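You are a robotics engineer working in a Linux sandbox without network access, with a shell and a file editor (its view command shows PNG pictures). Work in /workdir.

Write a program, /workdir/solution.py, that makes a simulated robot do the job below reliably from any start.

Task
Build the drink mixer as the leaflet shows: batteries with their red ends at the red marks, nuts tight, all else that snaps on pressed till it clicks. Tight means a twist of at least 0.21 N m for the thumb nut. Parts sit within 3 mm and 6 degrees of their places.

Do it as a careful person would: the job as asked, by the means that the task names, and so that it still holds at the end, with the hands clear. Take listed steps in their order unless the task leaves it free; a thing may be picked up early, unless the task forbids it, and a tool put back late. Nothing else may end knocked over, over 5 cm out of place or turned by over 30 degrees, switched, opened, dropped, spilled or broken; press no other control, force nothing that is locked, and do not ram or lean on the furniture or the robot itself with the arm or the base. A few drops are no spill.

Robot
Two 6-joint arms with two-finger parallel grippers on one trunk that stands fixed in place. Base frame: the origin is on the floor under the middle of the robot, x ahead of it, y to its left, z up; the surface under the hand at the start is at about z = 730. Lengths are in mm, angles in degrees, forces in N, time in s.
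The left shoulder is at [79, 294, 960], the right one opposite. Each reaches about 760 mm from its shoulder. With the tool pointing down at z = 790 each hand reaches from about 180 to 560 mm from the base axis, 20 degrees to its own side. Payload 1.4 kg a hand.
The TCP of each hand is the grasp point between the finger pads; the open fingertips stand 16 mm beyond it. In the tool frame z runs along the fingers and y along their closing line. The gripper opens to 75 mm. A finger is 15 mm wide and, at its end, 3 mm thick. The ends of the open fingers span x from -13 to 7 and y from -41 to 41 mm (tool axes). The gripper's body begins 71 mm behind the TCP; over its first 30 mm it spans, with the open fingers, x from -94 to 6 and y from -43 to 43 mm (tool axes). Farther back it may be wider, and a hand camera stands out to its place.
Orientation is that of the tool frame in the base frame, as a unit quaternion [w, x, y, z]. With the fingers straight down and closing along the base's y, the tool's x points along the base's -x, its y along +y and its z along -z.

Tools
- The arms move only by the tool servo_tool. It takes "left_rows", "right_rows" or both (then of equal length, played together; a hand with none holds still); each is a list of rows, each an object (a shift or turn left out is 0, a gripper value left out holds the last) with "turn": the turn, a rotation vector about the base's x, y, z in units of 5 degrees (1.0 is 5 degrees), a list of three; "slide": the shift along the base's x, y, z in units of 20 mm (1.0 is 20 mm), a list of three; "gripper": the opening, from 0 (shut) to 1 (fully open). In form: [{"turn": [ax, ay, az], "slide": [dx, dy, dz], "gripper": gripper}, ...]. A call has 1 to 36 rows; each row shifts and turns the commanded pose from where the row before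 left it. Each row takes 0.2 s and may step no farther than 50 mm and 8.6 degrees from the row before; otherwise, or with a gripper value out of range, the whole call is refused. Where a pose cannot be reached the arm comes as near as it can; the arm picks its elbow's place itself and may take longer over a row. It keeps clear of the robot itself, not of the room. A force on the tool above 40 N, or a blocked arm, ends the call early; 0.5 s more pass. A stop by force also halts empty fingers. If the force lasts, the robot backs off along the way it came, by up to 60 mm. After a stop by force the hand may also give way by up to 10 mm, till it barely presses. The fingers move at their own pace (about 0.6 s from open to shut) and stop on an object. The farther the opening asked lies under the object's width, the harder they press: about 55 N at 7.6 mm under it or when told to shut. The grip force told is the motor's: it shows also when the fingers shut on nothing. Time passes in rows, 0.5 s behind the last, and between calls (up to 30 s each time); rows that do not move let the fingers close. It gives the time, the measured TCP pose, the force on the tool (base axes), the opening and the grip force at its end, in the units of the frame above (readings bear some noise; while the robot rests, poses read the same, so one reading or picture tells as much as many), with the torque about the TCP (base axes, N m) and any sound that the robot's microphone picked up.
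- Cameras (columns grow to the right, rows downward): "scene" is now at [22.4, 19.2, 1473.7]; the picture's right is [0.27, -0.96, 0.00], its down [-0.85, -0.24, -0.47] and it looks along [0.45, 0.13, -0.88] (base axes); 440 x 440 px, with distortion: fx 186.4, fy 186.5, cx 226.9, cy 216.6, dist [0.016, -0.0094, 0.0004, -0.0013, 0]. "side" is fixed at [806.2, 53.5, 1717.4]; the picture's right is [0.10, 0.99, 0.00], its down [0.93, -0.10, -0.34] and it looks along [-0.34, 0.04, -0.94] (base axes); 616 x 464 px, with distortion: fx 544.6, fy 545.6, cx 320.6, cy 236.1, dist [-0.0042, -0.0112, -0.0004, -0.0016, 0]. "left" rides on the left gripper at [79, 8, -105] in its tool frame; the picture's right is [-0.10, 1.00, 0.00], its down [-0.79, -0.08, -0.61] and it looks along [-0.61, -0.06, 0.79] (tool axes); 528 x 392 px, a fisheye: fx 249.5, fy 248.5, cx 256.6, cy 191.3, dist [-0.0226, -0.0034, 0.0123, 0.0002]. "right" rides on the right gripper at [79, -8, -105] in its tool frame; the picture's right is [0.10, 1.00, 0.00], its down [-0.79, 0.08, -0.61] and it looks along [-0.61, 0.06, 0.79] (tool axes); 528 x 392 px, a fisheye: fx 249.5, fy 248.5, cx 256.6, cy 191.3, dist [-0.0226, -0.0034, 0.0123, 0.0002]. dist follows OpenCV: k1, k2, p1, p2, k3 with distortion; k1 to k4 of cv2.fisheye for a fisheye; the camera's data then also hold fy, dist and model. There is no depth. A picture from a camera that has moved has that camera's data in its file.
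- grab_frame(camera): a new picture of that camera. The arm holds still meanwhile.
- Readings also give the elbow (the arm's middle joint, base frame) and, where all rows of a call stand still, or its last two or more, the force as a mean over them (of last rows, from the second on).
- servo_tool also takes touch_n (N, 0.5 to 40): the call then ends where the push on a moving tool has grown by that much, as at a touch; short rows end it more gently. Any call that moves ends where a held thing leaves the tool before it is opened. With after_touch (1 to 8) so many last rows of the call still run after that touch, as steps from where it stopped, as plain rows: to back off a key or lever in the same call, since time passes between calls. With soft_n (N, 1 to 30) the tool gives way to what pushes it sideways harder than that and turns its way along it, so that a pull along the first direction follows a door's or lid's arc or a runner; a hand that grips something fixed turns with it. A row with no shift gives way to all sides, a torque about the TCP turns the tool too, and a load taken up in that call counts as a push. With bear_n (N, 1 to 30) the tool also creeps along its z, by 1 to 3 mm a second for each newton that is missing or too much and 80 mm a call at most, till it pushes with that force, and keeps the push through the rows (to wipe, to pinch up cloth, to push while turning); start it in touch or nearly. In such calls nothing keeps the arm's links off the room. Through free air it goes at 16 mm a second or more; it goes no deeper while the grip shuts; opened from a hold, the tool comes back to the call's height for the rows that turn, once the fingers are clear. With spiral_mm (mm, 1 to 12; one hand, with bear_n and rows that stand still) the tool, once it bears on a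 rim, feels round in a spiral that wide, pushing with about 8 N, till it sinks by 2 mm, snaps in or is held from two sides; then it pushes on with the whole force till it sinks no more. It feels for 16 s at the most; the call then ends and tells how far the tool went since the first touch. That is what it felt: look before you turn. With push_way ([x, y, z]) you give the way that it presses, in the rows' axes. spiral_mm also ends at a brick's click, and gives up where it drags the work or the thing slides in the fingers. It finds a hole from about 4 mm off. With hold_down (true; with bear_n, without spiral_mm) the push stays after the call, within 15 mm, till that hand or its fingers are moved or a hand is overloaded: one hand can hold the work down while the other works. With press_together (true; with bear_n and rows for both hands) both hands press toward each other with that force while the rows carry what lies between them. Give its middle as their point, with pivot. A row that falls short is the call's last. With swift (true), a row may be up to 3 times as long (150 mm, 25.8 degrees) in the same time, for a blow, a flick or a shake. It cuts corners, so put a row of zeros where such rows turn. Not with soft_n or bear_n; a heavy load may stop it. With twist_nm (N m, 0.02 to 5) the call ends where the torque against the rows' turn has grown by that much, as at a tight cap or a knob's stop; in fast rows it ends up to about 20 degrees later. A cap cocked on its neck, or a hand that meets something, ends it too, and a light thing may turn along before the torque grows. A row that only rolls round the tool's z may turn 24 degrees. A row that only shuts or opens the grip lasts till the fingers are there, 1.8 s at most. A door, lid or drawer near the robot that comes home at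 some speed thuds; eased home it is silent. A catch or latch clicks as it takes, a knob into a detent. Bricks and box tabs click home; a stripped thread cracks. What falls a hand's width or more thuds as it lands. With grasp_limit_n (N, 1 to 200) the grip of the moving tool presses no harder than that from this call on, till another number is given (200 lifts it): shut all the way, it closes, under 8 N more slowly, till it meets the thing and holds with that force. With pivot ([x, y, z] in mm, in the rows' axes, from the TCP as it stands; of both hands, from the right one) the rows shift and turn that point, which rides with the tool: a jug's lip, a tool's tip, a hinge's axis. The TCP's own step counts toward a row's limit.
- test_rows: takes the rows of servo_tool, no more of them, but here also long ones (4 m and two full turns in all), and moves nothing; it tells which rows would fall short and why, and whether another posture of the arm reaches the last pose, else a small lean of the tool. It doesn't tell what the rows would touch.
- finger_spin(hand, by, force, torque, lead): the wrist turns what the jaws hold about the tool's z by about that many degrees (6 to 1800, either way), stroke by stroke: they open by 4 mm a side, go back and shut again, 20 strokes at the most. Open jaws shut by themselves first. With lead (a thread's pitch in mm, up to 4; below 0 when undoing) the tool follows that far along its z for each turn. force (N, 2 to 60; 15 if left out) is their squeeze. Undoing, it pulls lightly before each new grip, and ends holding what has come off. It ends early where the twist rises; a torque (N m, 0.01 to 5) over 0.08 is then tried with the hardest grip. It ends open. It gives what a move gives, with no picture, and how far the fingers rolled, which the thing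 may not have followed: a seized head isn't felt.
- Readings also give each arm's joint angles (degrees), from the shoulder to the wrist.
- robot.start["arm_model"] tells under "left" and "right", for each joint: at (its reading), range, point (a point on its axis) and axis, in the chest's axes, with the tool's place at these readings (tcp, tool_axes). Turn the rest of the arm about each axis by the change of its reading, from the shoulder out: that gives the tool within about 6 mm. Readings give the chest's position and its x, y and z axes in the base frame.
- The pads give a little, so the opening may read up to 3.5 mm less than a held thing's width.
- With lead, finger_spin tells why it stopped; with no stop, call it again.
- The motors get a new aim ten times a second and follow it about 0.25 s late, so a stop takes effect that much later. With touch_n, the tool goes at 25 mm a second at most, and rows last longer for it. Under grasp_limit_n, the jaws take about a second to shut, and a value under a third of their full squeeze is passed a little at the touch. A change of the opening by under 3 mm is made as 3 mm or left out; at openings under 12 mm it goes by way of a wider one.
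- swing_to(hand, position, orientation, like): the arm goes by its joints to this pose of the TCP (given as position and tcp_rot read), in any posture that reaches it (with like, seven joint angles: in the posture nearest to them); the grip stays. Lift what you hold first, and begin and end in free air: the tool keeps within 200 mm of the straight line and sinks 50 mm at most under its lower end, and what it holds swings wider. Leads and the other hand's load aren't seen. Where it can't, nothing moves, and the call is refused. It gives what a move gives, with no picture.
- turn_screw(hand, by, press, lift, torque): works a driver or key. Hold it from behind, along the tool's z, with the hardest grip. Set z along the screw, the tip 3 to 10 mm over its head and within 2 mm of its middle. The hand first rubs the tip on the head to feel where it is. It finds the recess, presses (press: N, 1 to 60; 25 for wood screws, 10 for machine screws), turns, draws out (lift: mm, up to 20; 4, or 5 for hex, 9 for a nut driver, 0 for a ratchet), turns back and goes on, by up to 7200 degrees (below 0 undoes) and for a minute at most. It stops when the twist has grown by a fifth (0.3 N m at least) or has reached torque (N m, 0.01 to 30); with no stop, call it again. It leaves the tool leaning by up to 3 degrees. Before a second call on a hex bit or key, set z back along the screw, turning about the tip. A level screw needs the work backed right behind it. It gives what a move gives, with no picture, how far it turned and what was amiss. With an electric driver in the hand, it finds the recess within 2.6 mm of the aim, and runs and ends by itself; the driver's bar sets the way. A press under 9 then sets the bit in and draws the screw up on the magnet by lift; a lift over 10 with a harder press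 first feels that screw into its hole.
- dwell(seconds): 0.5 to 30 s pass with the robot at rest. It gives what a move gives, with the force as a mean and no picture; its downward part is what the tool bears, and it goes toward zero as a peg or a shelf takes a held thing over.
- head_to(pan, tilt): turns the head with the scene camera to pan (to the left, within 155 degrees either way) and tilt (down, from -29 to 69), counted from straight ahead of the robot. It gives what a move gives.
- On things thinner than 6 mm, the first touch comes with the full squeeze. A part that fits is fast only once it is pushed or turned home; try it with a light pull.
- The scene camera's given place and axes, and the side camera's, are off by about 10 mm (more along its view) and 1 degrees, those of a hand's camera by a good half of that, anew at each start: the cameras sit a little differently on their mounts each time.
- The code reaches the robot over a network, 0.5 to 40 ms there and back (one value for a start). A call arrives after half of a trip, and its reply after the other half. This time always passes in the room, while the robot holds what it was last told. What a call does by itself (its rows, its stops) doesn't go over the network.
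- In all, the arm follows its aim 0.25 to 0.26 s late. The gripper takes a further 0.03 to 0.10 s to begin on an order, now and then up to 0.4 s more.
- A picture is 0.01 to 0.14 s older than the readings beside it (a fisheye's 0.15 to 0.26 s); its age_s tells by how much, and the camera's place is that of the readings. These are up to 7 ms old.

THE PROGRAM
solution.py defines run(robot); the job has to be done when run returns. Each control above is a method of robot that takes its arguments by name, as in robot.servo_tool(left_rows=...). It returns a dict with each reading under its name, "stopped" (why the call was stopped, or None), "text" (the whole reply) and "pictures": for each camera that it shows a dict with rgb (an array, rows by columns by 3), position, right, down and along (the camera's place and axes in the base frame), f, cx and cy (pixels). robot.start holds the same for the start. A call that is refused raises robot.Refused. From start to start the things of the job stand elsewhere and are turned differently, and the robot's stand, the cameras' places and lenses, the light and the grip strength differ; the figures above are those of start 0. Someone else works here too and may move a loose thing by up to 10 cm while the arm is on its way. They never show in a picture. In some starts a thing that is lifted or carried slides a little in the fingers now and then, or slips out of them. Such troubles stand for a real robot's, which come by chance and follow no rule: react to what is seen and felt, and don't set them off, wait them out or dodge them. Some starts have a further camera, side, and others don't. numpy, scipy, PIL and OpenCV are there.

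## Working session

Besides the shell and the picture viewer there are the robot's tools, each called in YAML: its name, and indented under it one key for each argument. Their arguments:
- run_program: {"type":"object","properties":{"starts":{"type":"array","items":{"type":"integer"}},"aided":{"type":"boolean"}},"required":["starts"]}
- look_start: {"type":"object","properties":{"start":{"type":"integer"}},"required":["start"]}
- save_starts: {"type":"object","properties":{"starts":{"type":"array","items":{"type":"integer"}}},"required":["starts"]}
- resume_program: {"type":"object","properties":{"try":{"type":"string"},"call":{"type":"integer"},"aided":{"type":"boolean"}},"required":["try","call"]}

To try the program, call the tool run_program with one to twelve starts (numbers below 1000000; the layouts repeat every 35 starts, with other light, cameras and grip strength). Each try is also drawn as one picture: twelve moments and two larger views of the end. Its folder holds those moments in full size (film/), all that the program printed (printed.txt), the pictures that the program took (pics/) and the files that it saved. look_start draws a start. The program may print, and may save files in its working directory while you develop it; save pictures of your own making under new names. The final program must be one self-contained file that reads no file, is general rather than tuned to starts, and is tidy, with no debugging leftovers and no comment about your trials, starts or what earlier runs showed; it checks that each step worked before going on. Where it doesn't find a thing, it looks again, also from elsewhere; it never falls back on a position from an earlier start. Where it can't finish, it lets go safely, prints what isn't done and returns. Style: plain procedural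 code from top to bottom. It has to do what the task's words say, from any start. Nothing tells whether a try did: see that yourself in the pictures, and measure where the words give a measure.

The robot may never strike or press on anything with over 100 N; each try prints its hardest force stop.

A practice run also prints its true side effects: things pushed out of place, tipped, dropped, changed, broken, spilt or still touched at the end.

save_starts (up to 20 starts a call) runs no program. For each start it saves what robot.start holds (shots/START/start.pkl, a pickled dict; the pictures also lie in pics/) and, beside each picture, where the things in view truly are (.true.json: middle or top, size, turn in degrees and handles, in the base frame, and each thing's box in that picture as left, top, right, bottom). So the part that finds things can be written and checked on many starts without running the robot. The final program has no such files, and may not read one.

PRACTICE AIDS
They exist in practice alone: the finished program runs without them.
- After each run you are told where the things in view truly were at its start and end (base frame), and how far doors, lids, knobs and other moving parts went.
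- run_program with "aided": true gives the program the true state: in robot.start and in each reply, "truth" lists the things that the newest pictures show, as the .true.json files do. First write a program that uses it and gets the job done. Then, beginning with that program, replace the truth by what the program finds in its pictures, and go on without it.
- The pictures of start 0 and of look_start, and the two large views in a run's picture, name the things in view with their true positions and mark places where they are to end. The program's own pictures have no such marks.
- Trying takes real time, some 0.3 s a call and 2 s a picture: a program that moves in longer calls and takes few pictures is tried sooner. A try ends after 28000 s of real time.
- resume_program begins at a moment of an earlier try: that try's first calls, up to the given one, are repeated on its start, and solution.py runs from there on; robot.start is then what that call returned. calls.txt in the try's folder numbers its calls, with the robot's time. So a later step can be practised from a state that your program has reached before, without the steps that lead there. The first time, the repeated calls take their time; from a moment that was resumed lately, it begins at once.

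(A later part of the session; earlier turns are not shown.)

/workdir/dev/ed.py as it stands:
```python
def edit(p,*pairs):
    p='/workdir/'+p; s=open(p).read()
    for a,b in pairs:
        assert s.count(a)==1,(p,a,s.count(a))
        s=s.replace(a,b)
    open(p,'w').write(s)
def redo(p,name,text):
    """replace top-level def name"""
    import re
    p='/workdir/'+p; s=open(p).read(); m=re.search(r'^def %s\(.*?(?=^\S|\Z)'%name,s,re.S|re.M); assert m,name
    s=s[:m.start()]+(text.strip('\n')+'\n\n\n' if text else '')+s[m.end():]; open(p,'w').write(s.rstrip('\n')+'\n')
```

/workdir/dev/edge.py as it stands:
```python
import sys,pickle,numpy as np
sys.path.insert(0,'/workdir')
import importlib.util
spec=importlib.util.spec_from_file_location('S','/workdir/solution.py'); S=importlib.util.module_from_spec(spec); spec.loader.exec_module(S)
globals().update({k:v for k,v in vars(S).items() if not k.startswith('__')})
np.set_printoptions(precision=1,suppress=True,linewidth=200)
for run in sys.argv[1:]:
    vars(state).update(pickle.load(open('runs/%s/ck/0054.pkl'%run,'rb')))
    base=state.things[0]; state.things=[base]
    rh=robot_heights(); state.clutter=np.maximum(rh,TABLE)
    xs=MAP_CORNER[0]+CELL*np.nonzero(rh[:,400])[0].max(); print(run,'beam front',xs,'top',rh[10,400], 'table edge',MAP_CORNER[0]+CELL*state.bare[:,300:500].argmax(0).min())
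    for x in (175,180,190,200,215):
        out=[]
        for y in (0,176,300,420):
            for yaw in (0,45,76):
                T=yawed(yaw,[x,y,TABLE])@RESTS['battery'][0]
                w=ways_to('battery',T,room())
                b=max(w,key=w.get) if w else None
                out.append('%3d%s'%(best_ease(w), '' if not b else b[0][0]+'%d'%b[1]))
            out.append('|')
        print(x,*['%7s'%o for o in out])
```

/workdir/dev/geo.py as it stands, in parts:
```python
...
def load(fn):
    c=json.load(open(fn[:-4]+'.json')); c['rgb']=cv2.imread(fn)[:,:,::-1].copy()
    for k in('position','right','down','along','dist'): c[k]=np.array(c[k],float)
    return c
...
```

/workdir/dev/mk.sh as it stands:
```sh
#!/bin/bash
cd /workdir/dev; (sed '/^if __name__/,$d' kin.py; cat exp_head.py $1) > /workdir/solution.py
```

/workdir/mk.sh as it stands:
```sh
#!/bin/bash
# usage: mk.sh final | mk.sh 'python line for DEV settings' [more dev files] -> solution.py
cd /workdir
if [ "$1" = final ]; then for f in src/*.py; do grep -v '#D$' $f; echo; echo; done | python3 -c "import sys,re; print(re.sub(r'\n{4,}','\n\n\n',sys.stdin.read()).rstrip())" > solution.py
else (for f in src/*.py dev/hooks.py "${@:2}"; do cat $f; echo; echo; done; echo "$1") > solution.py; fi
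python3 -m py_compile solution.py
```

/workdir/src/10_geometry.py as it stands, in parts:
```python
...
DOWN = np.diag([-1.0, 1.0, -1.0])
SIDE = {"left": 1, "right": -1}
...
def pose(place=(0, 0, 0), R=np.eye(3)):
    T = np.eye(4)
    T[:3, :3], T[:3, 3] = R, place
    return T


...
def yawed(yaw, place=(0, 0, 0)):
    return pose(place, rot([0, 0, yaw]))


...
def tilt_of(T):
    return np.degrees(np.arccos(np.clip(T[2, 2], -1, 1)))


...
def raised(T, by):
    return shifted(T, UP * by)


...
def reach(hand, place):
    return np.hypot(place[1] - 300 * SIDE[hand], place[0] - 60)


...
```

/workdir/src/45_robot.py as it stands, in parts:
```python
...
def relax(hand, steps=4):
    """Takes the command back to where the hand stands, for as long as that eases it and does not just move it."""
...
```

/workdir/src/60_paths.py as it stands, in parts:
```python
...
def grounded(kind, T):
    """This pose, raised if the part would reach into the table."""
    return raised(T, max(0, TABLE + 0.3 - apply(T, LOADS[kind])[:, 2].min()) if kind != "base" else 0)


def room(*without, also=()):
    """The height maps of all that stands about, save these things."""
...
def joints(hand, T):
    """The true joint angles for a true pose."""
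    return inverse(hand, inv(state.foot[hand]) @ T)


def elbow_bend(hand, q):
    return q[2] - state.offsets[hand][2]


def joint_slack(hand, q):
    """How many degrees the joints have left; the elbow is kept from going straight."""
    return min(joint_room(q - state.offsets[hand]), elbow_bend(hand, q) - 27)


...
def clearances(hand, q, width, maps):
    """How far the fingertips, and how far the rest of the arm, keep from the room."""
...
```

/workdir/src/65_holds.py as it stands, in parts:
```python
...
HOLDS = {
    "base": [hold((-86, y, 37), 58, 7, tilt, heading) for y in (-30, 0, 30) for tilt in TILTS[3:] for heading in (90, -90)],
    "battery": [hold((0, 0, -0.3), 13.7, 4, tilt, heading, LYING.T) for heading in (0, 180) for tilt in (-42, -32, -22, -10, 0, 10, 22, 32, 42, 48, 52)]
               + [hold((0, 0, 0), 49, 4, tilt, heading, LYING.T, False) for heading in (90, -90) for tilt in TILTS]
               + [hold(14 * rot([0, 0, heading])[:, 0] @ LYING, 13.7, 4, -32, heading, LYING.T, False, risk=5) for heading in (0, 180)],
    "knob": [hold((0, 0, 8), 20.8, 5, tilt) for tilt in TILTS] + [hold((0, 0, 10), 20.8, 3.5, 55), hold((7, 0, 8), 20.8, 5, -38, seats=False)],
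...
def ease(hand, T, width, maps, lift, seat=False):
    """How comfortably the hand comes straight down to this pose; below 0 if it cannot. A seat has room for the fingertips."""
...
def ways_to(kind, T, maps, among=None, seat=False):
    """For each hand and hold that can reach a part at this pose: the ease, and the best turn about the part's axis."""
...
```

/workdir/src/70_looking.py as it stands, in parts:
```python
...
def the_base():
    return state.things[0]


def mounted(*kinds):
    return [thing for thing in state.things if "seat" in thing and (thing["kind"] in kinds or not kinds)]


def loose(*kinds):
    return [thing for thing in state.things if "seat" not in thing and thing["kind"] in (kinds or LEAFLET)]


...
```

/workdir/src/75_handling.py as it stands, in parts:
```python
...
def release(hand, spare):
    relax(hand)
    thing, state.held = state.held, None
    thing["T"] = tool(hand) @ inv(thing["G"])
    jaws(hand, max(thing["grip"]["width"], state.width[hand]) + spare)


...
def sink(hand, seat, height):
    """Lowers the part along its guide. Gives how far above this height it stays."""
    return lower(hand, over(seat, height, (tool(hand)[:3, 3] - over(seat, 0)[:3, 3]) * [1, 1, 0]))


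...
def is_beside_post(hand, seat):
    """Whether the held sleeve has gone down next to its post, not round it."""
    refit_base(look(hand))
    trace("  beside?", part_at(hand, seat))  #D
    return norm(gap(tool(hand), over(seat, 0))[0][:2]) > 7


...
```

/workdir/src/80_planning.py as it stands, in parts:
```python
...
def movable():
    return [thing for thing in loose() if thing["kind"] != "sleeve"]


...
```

View /workdir/runs/057_start373/film.png

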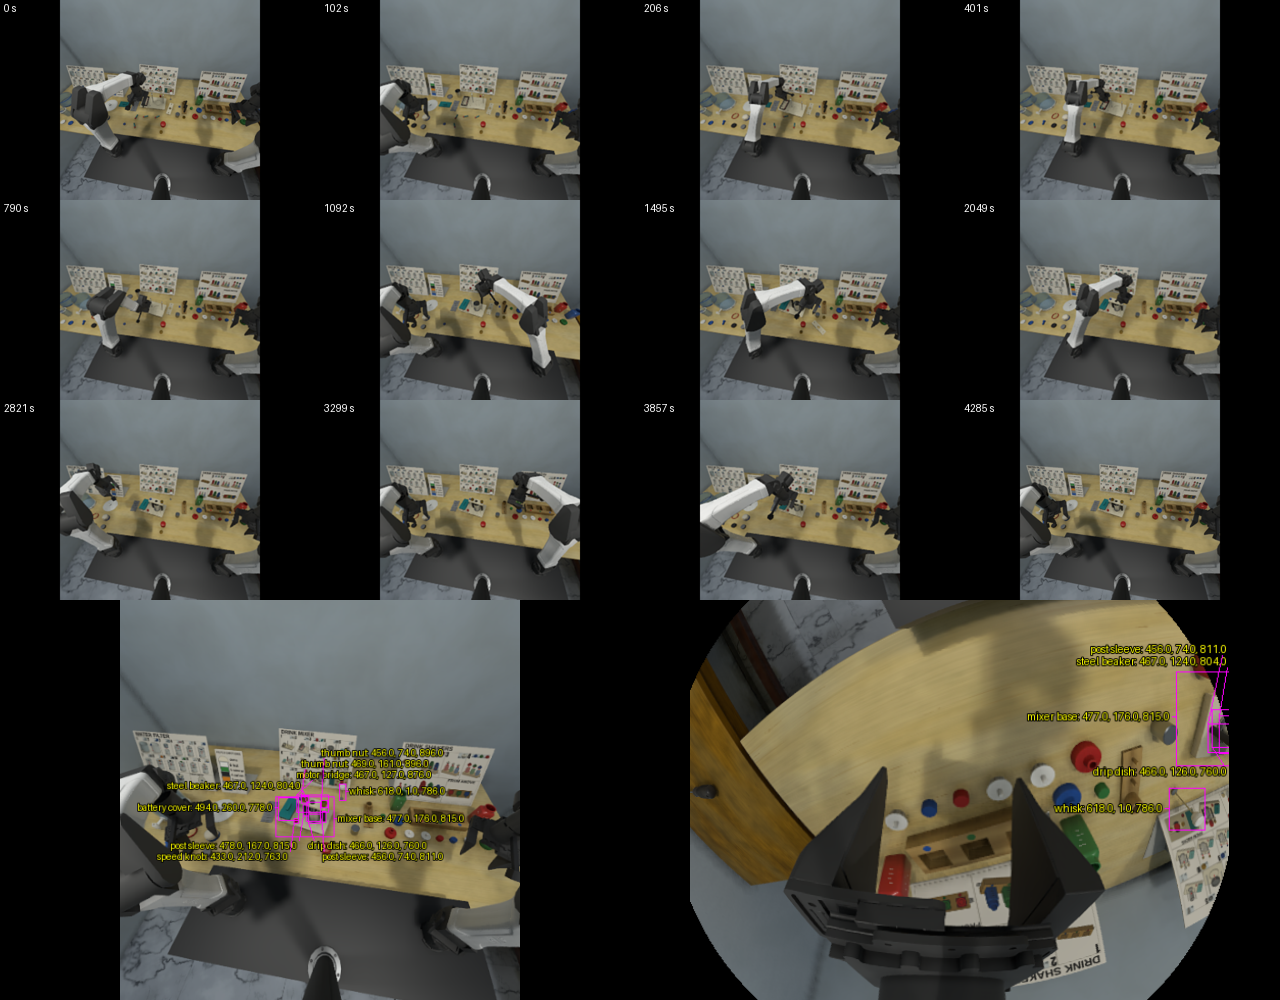

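View /workdir/runs/057_start378/film.png

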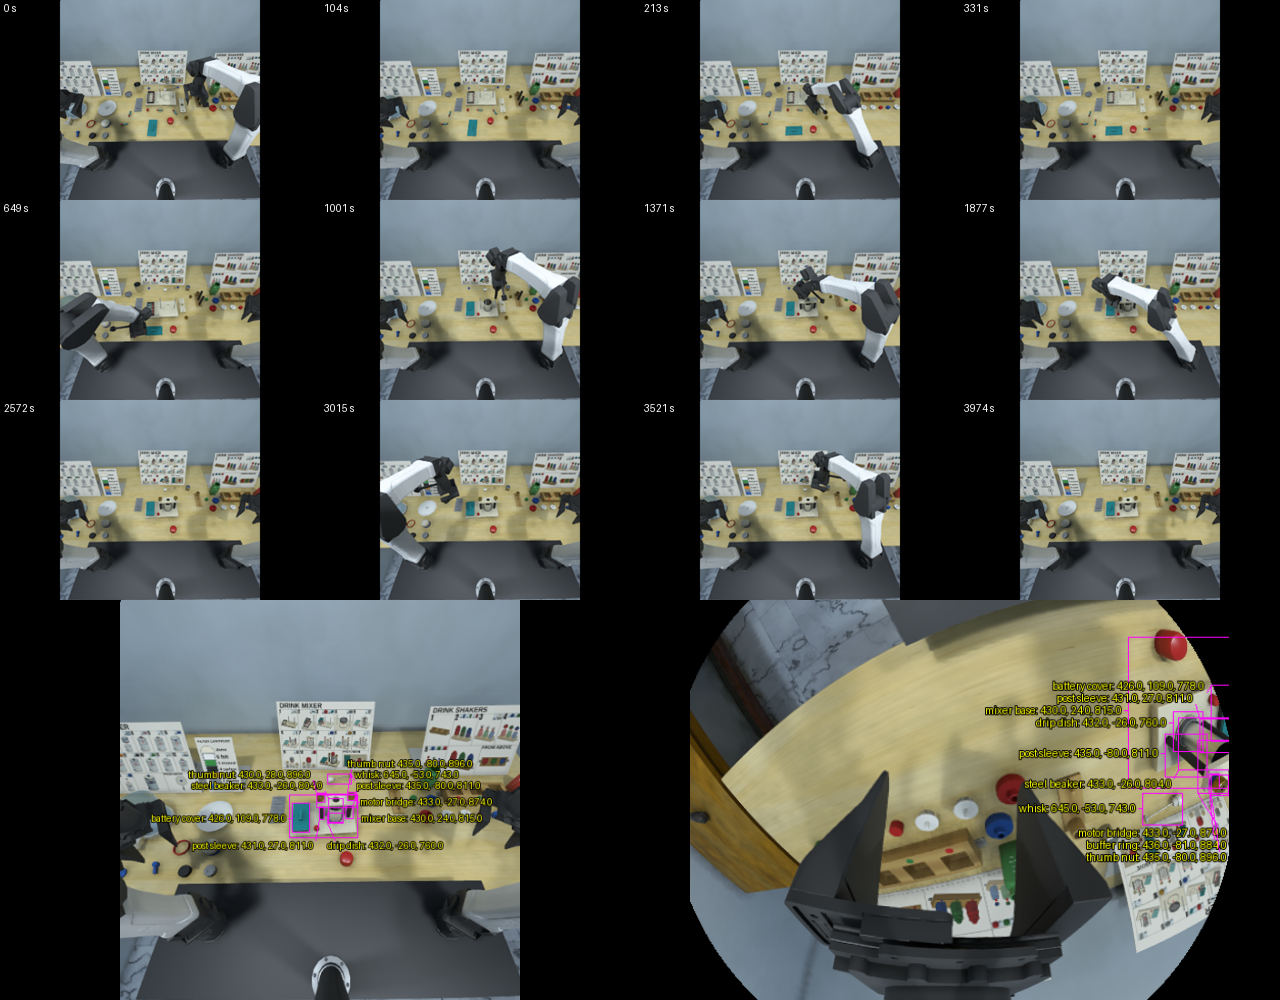

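```bash
cd /workdir && cat > dev/sheet.py <<'EOF'
import sys,glob,cv2,numpy as np,os
run,a,b=sys.argv[1],int(sys.argv[2]),int(sys.argv[3]); size=int(sys.argv[4]); ncol=int(sys.argv[5])
calls={int(l.split()[0]):l.split() for l in open('runs/%s/calls.txt'%run) if l[0].isdigit()}
ims=[]
for f in sorted(glob.glob('runs/%s/pics/*.png'%run),key=lambda f:int(os.path.basename(f).split('_')[0])):
    n=int(os.path.basename(f).split('_')[0])
    if a<=n<=b and n in calls and calls[n][3]=='grab_frame':
        im=cv2.resize(cv2.imread(f)[40:392,80:432],(size,size),interpolation=cv2.INTER_AREA); cv2.putText(im,'%d %s'%(n,os.path.basename(f).split('_')[1][0]),(3,14),0,.5,(0,255,255),1); ims.append(im)
while len(ims)%ncol: ims.append(np.zeros_like(ims[0]))
cv2.imwrite('v/a.png',np.vstack([np.hstack(ims[i:i+ncol]) for i in range(0,len(ims),ncol)])); print(len(ims))
EOF
python3 dev/sheet.py 057_start373 880 1125 200 7; for r in runs/0*_start{28,63,98,133,168,203,238,273,308,343}; do [ -f $r/trace.txt ] && { echo == $r $(tail -1 $r/printed.txt); grep -h "whisk" $r/trace.txt | grep "found\|MOVE\|JOB\|SHIELD\|TROUBLE" | cut -c1-130 | head -6; grep -h BASE $r/trace.txt | head -1; }; done 2>/dev/null | tail -40
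```

```text
7
== runs/028_start28 stopped for a look
54 found whisk 0.24@248,607,739 0.23@721,-81,740
== runs/036_start133 Trouble: the whisk is not where it was
54 found whisk 0.41@657,-127,741 0.21@236,505,740
113 found whisk 0.41@657,-126,740 0.22@581,-115,739
285 MOVE whisk [ 657.1 -126.9] to [ 335. -385.] ('right', 17) tilt 0 ease 30
327 TROUBLE the whisk is not where it was @ awkward move_away relocate set_down refit
382 found whisk 0.49@284,-451,741 0.20@248,-406,741
382 MOVE whisk [ 284.5 -451.3] to [ 300. -315.] ('right', 12) tilt 57 ease 31
54 BASE [542.1  12. ] -92 strain 122 cost 106 (array([422.1,  12. ]), -91)
== runs/039_start238 stopped for a look
54 found whisk 0.51@658,-125,741 0.19@237,513,739
786 found whisk 0.55@658,-125,742
1014 found whisk 0.50@658,-125,741
1661 found whisk 0.55@657,-125,741
1801 TROUBLE the whisk cannot be reached @ fit_next move_away
1855 found whisk 0.54@657,-125,742
54 BASE [543.8  13.4] -92 strain 125 cost 106 (array([423.8,  13.4]), -91)
== runs/040_start273 stopped for a look
54 found whisk 0.44@655,-124,739 0.18@587,64,740
178 found whisk 0.51@655,-124,739
1574 TROUBLE the whisk cannot be reached @ fit_next move_away
1627 found whisk 0.46@655,-124,739
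1627 TROUBLE the whisk cannot be reached @ fit_next move_away
1679 found whisk 0.48@656,-124,739
54 BASE [540.5  14.4] -92 strain 119 cost 106 (array([420.5,  14.4]), -91)
== runs/042_start308 The mixer is built.
54 found whisk 0.47@659,-125,741 0.18@599,65,741
141 found whisk 0.45@659,-125,741 0.18@167,468,740
1429 MOVE whisk [ 659.8 -125.6] to [230.  49.] ('right', 17) tilt 0 ease 30
1470 JOB whisk [234.2  50.8] [50.  0.] ('left', 10) tilt 48 345 90 merit 42
54 BASE [544.2  14. ] -92 strain 125 cost 106 (array([424.2,  14. ]), -91)
== runs/045_start343 The mixer is built.
54 found whisk 0.40@658,-124,740 0.14@583,-114,739
1492 MOVE whisk [ 658.6 -124.7] to [230.  14.] ('right', 17) tilt 0 ease 30
1531 JOB whisk [239.7  20.6] [50.  0.] ('left', 11) tilt 52 345 75 merit 36
54 BASE [543.4  14.1] -92 strain 124 cost 106 (array([423.4,  14.1]), -91)
```

View /workdir/v/a.png

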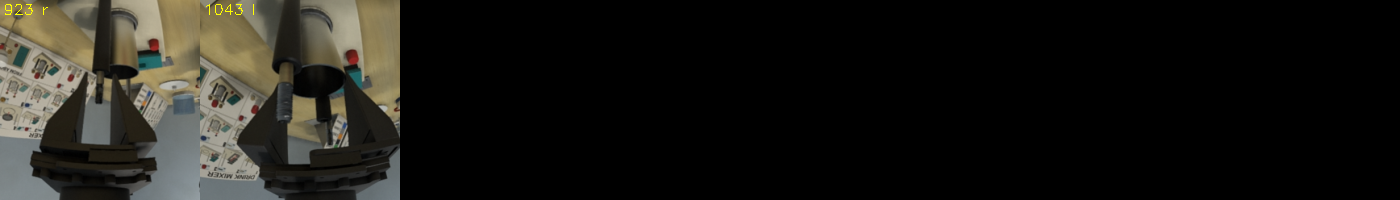

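```bash
cd /workdir && ls runs/057_start373/pics/*.png | xargs -n1 basename | sort -n | awk -F_ '$1>860 && $1<1130' | tr '\n' ' '; awk '$4=="grab_frame" && $1>860 && $1<1130{printf "%s:%d ", $1, $2}' runs/057_start373/calls.txt; sed -i "s/ and n in calls and calls\[n\]\[3\]=='grab_frame'//" dev/sheet.py; python3 dev/sheet.py 057_start373 925 1125 220 6; cat runs/057_start378/printed.txt | head -3
```

```text
864_right.png 919_right.png 923_right.png 930_left.png 935_left.png 941_left.png 947_left.png 949_left.png 952_left.png 956_left.png 978_left.png 1017_left.png 1024_left.png 1025_left.png 1029_left.png 1035_left.png 1039_left.png 1043_left.png 1045_left.png 1048_left.png 1053_left.png 1085_left.png 1100_left.png 1101_left.png 1107_right.png 1114_right.png 1124_right.png 1129_right.png 865:1124 869:1128 875:1152 880:1157 886:1162 892:1167 894:1169 897:1177 901:1180 923:1199 961:1237 968:1250 969:1251 973:1271 979:1276 982:1278 986:1282 988:1284 991:1292 996:1297 1028:1327 1043:1343 1044:1343 1049:1362 1056:1368 1066:1377 1071:1382 1074:1385 1079:1397 1093:1410 1099:1433 1109:1442 1123:1464 1125:1467 1127:1471 1129:1474 24
Trouble: the bridge is not where it was
Trouble: the whisk cannot be reached
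Trouble: the whisk cannot be reached
```

View /workdir/v/a.png

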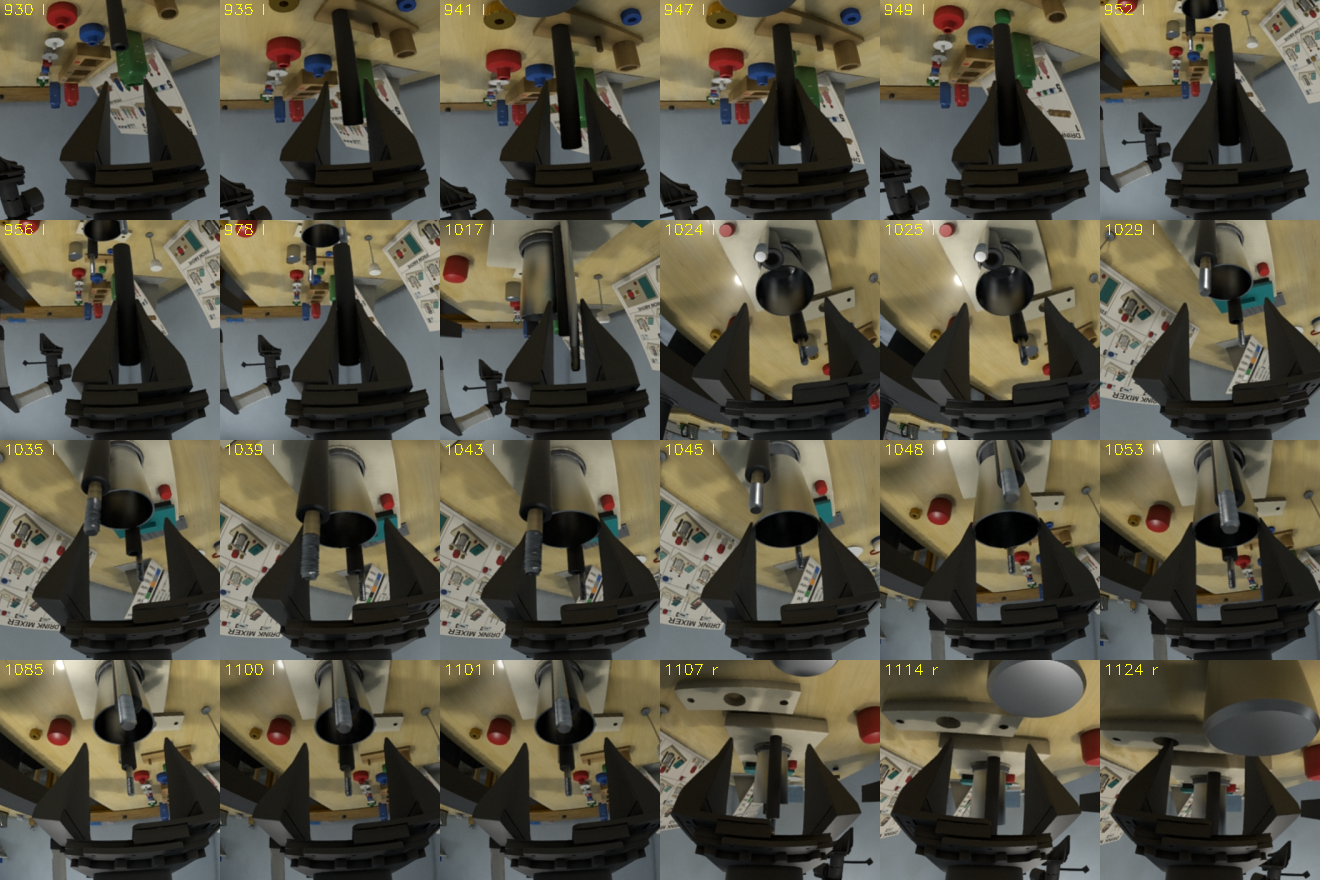

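```bash
cd /workdir && python3 - <<'EOF'
exec(open('dev/ed.py').read())
edit('src/75_handling.py',("""        relax(hand)
        height = sink(hand, seat, -5) - 5
    if kind == "beaker\"""","""        relax(hand)
        height = sink(hand, seat, -5) - 5
        if kind == "sleeve" and is_beside_post(hand, seat):
            return False
    if kind == "beaker\""""))
EOF
cat > dev/wh.py <<'EOF'
exec(open('dev/edge.py').read().split('for run in')[0])
import glob
def show(tag,w,maps):
    ways=ways_to('whisk',w['T'],maps); print(tag,{k:(int(v[0]),v[1]) for k,v in ways.items()})
    for hand in SIDE:
        for n in (16,17):
            for turn in range(0,360,5):
                G=grounded('whisk',w['T'])@yawed(turn)@HOLDS['whisk'][n]['G']
                if reach(hand,G[:3,3])>790 or G[2,2]>0: continue
                qs=[joints(hand,raised(G,u)) for u in (0,20,45)]; sl=min(joint_slack(hand,q) for q in qs)
                if sl>-6 and '-v' in sys.argv: print('   ',hand,n,turn,'tilt %d'%tilt_of(G@pose(R=DOWN)),'slack %.0f'%sl,'bend %.0f'%min(elbow_bend(hand,q) for q in qs),[tuple(np.round(clearances(hand,q,34,maps))) for q in qs][0],'ease %.0f'%ease(hand,G,34,maps,45))
for f in sys.argv[1:]:
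    if f=='-v': continue
    vars(state).update(pickle.load(open('runs/'+f+'.pkl','rb')))
    w=loose('whisk')[0]; print('==',f,w['T'][:3,3],w['T'][:3,2].round(2).tolist(),the_base()['T'][:2,3],len(mounted()))
    show('now',w,room(*movable()))
EOF
ls runs/042_start308/ck runs/045_start343/ck runs/040_start273/ck 2>/dev/null | tr '\n' ' '; python3 dev/wh.py -v 045_start343/ck/0054 045_start343/ck/1492 2>&1 | sed 's/np.float64//g; s/np.int64//g'
```

```text
runs/040_start273/ck: 0054.pkl 0085.pkl 0121.pkl 0178.pkl 0212.pkl 0248.pkl 0283.pkl 0310.pkl 0362.pkl 0412.pkl 0475.pkl 0530.pkl 0578.pkl 0634.pkl 0690.pkl 0755.pkl 0812.pkl 0912.pkl 0974.pkl 1048.pkl 1099.pkl 1173.pkl 1290.pkl 1418.pkl 1574.pkl 1627.pkl 1679.pkl 1731.pkl 1783.pkl 1835.pkl 1887.pkl 1939.pkl 1991.pkl views0054.pkl views0178.pkl views1627.pkl views1679.pkl views1731.pkl views1783.pkl views1835.pkl views1887.pkl views1939.pkl views1991.pkl  runs/042_start308/ck: 0054.pkl 0085.pkl 0141.pkl 0175.pkl 0208.pkl 0236.pkl 0269.pkl 0341.pkl 0392.pkl 0439.pkl 0483.pkl 0530.pkl 0602.pkl 0652.pkl 0702.pkl 0761.pkl 0835.pkl 0894.pkl 0946.pkl 0988.pkl 1032.pkl 1090.pkl 1214.pkl 1275.pkl 1429.pkl 1470.pkl 1541.pkl 1590.pkl views0054.pkl views0141.pkl  runs/045_start343/ck: 0054.pkl 0085.pkl 0118.pkl 0160.pkl 0200.pkl 0229.pkl 0258.pkl 0308.pkl 0351.pkl 0403.pkl 0448.pkl 0533.pkl 0600.pkl 0660.pkl 0721.pkl 0778.pkl 0851.pkl 0857.pkl 0892.pkl 0955.pkl 1004.pkl 1053.pkl 1168.pkl 1288.pkl 1355.pkl 1492.pkl 1531.pkl 1597.pkl 1650.pkl views0054.pkl == 045_start343/ck/0054 [ 658.6 -124.7  740.5] [-0.22, 0.97, 0.04] [543.4  14.1] 0
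now {}
    left 17 270 tilt 89 slack 27 bend 56 ((-1.0), (-182.0)) ease -1
    left 17 275 tilt 85 slack 32 bend 59 ((-1.0), (-157.0)) ease -1
    left 17 280 tilt 80 slack 33 bend 60 ((-1.0), (-131.0)) ease -1
    left 17 285 tilt 75 slack 32 bend 59 ((-1.0), (-104.0)) ease -1
    left 17 290 tilt 70 slack 28 bend 55 ((-1.0), (-76.0)) ease -1
    left 17 295 tilt 65 slack 23 bend 50 ((-1.0), (-47.0)) ease -1
    left 17 300 tilt 60 slack 15 bend 42 ((-1.0), (-18.0)) ease -1
    left 17 305 tilt 55 slack -1 bend 26 ((-1), (-1)) ease -1
    right 17 270 tilt 89 slack 7 bend 92 ((-1.0), (-182.0)) ease -1
    right 17 275 tilt 85 slack 15 bend 93 ((-1.0), (-157.0)) ease -1
    right 17 280 tilt 80 slack 23 bend 94 ((-1.0), (-131.0)) ease -1
    right 17 285 tilt 75 slack 32 bend 94 ((-1.0), (-104.0)) ease -1
    right 17 290 tilt 70 slack 41 bend 92 ((-1.0), (-76.0)) ease -1
    right 17 295 tilt 65 slack 50 bend 89 ((-1.0), (-47.0)) ease -1
    right 17 300 tilt 60 slack 57 bend 85 ((-1.0), (-18.0)) ease -1
    right 17 305 tilt 55 slack 53 bend 80 ((-1), (-1)) ease -1
    right 17 310 tilt 50 slack 46 bend 73 ((-1), (-1)) ease -1
    right 17 315 tilt 45 slack 37 bend 64 ((-1), (0)) ease -1
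    right 17 320 tilt 40 slack 25 bend 52 ((-1), (-1)) ease -1
    right 17 325 tilt 35 slack 7 bend 34 ((0), (10)) ease 20
== 045_start343/ck/1492 [ 658.6 -124.7  740.5] [-0.22, 0.97, 0.04] [423.7  10.4] 15
now {('right', 17): (30, 315)}
    left 17 270 tilt 89 slack 27 bend 56 ((7.0), (-182.0)) ease -1
    left 17 275 tilt 85 slack 32 bend 59 ((7.0), (-157.0)) ease -1
    left 17 280 tilt 80 slack 33 bend 60 ((7.0), (-131.0)) ease -1
    left 17 285 tilt 75 slack 32 bend 59 ((7.0), (-104.0)) ease -1
    left 17 290 tilt 70 slack 28 bend 55 ((7.0), (-76.0)) ease -1
    left 17 295 tilt 65 slack 23 bend 50 ((10.0), (-47.0)) ease -1
    left 17 300 tilt 60 slack 15 bend 42 ((10.0), (-18.0)) ease -1
    left 17 305 tilt 55 slack -1 bend 26 ((10), (-1)) ease -1
    right 17 270 tilt 89 slack 7 bend 92 ((7.0), (-182.0)) ease -1
    right 17 275 tilt 85 slack 15 bend 93 ((7.0), (-157.0)) ease -1
    right 17 280 tilt 80 slack 23 bend 94 ((7.0), (-131.0)) ease -1
    right 17 285 tilt 75 slack 32 bend 94 ((7.0), (-104.0)) ease -1
    right 17 290 tilt 70 slack 41 bend 92 ((7.0), (-76.0)) ease -1
    right 17 295 tilt 65 slack 50 bend 89 ((10.0), (-47.0)) ease -1
    right 17 300 tilt 60 slack 57 bend 85 ((10.0), (-18.0)) ease -1
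    right 17 305 tilt 55 slack 53 bend 80 ((10), (-1)) ease -1
    right 17 310 tilt 50 slack 46 bend 73 ((10), (-1)) ease -1
    right 17 315 tilt 45 slack 37 bend 64 ((10), (10)) ease 30
    right 17 320 tilt 40 slack 25 bend 52 ((15), (10)) ease 31
    right 17 325 tilt 35 slack 7 bend 34 ((15), (15)) ease 31
```

```bash
cd /workdir && ./mk.sh "DEV.stop=lambda: True"
```

```text
(no output)
```

run_program:
  starts: [378,273]
  aided: true

```text
start 378: the program ran to its end; ended at 73 s after 54 calls; force stops 0; side effects: none; picture: runs/058_start378/film.png
truly, at the start (base frame, mm): mixer base middle [540.0, 28.0, 815.0], turned -90.0 degrees; drip dish middle [594.0, 324.0, 736.0], turned -179.0 degrees; steel beaker middle [638.0, 233.0, 775.0], turned 91.0 degrees; motor bridge middle [471.0, -151.0, 736.0], turned 1.0 degrees; post sleeve middle [475.0, -297.0, 795.0], turned -90.0 degrees; buffer ring middle [669.0, -134.0, 734.0], turned -20.0 degrees; post sleeve middle [525.0, -297.0, 795.0], turned -90.0 degrees; buffer ring middle [664.0, 144.0, 734.0], turned -67.0 degrees; whisk middle [645.0, -53.0, 743.0], turned -167.0 degrees; mixer battery middle [312.0, 302.0, 737.0], turned 95.0 degrees; mixer battery middle [426.0, 36.0, 737.0], turned 87.0 degrees; mixer battery middle [406.0, -86.0, 737.0], turned 32.0 degrees; mixer battery middle [395.0, 278.0, 737.0], turned 174.0 degrees; thumb nut middle [357.0, -171.0, 737.0], turned -2.0 degrees; thumb nut middle [558.0, -238.0, 737.0], turned -115.0 degrees; battery cover middle [283.0, 90.0, 740.0], turned -93.0 degrees
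truly, at the end (base frame, mm): mixer base middle [540.0, 28.0, 815.0], turned -90.0 degrees; drip dish middle [594.0, 324.0, 736.0], turned -179.0 degrees; steel beaker middle [638.0, 233.0, 775.0], turned 91.0 degrees; motor bridge middle [471.0, -151.0, 736.0], turned 1.0 degrees; post sleeve middle [475.0, -297.0, 795.0], turned -90.0 degrees; buffer ring middle [669.0, -134.0, 734.0], turned -20.0 degrees; post sleeve middle [525.0, -297.0, 795.0], turned -90.0 degrees; buffer ring middle [664.0, 144.0, 734.0], turned -67.0 degrees; whisk middle [645.0, -53.0, 743.0], turned -167.0 degrees; mixer battery middle [312.0, 302.0, 737.0], turned 95.0 degrees; mixer battery middle [426.0, 36.0, 737.0], turned 87.0 degrees; mixer battery middle [406.0, -86.0, 737.0], turned 32.0 degrees; mixer battery middle [395.0, 278.0, 737.0], turned 174.0 degrees; thumb nut middle [357.0, -171.0, 737.0], turned -2.0 degrees; thumb nut middle [558.0, -238.0, 737.0], turned -115.0 degrees; battery cover middle [283.0, 90.0, 740.0], turned -93.0 degrees
stopped for a look

start 273: the program ran to its end; ended at 75 s after 54 calls; force stops 0; side effects: none; picture: runs/058_start273/film.png
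truly, at the start (base frame, mm): mixer base middle [540.0, 28.0, 815.0], turned -90.0 degrees; drip dish middle [594.0, 324.0, 736.0], turned -179.0 degrees; steel beaker middle [638.0, 233.0, 775.0], turned 91.0 degrees; motor bridge middle [471.0, -151.0, 736.0], turned 1.0 degrees; post sleeve middle [475.0, -297.0, 795.0], turned -90.0 degrees; buffer ring middle [669.0, -134.0, 734.0], turned -20.0 degrees; post sleeve middle [525.0, -297.0, 795.0], turned -90.0 degrees; buffer ring middle [664.0, 144.0, 734.0], turned -67.0 degrees; whisk middle [645.0, -53.0, 743.0], turned -167.0 degrees; mixer battery middle [312.0, 302.0, 737.0], turned 95.0 degrees; mixer battery middle [426.0, 36.0, 737.0], turned 87.0 degrees; mixer battery middle [406.0, -86.0, 737.0], turned 32.0 degrees; mixer battery middle [395.0, 278.0, 737.0], turned 174.0 degrees; thumb nut middle [357.0, -171.0, 737.0], turned -2.0 degrees; thumb nut middle [558.0, -238.0, 737.0], turned -115.0 degrees; battery cover middle [283.0, 90.0, 740.0], turned -93.0 degrees
truly, at the end (base frame, mm): mixer base middle [540.0, 28.0, 815.0], turned -90.0 degrees; drip dish middle [594.0, 324.0, 736.0], turned -179.0 degrees; steel beaker middle [638.0, 233.0, 775.0], turned 91.0 degrees; motor bridge middle [471.0, -151.0, 736.0], turned 1.0 degrees; post sleeve middle [475.0, -297.0, 795.0], turned -90.0 degrees; buffer ring middle [669.0, -134.0, 734.0], turned -20.0 degrees; post sleeve middle [525.0, -297.0, 795.0], turned -90.0 degrees; buffer ring middle [664.0, 144.0, 734.0], turned -67.0 degrees; whisk middle [645.0, -53.0, 743.0], turned -167.0 degrees; mixer battery middle [312.0, 302.0, 737.0], turned 95.0 degrees; mixer battery middle [426.0, 36.0, 737.0], turned 87.0 degrees; mixer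 battery middle [406.0, -86.0, 737.0], turned 32.0 degrees; mixer battery middle [395.0, 278.0, 737.0], turned 174.0 degrees; thumb nut middle [357.0, -171.0, 737.0], turned -2.0 degrees; thumb nut middle [558.0, -238.0, 737.0], turned -115.0 degrees; battery cover middle [283.0, 90.0, 740.0], turned -93.0 degrees
stopped for a look
```

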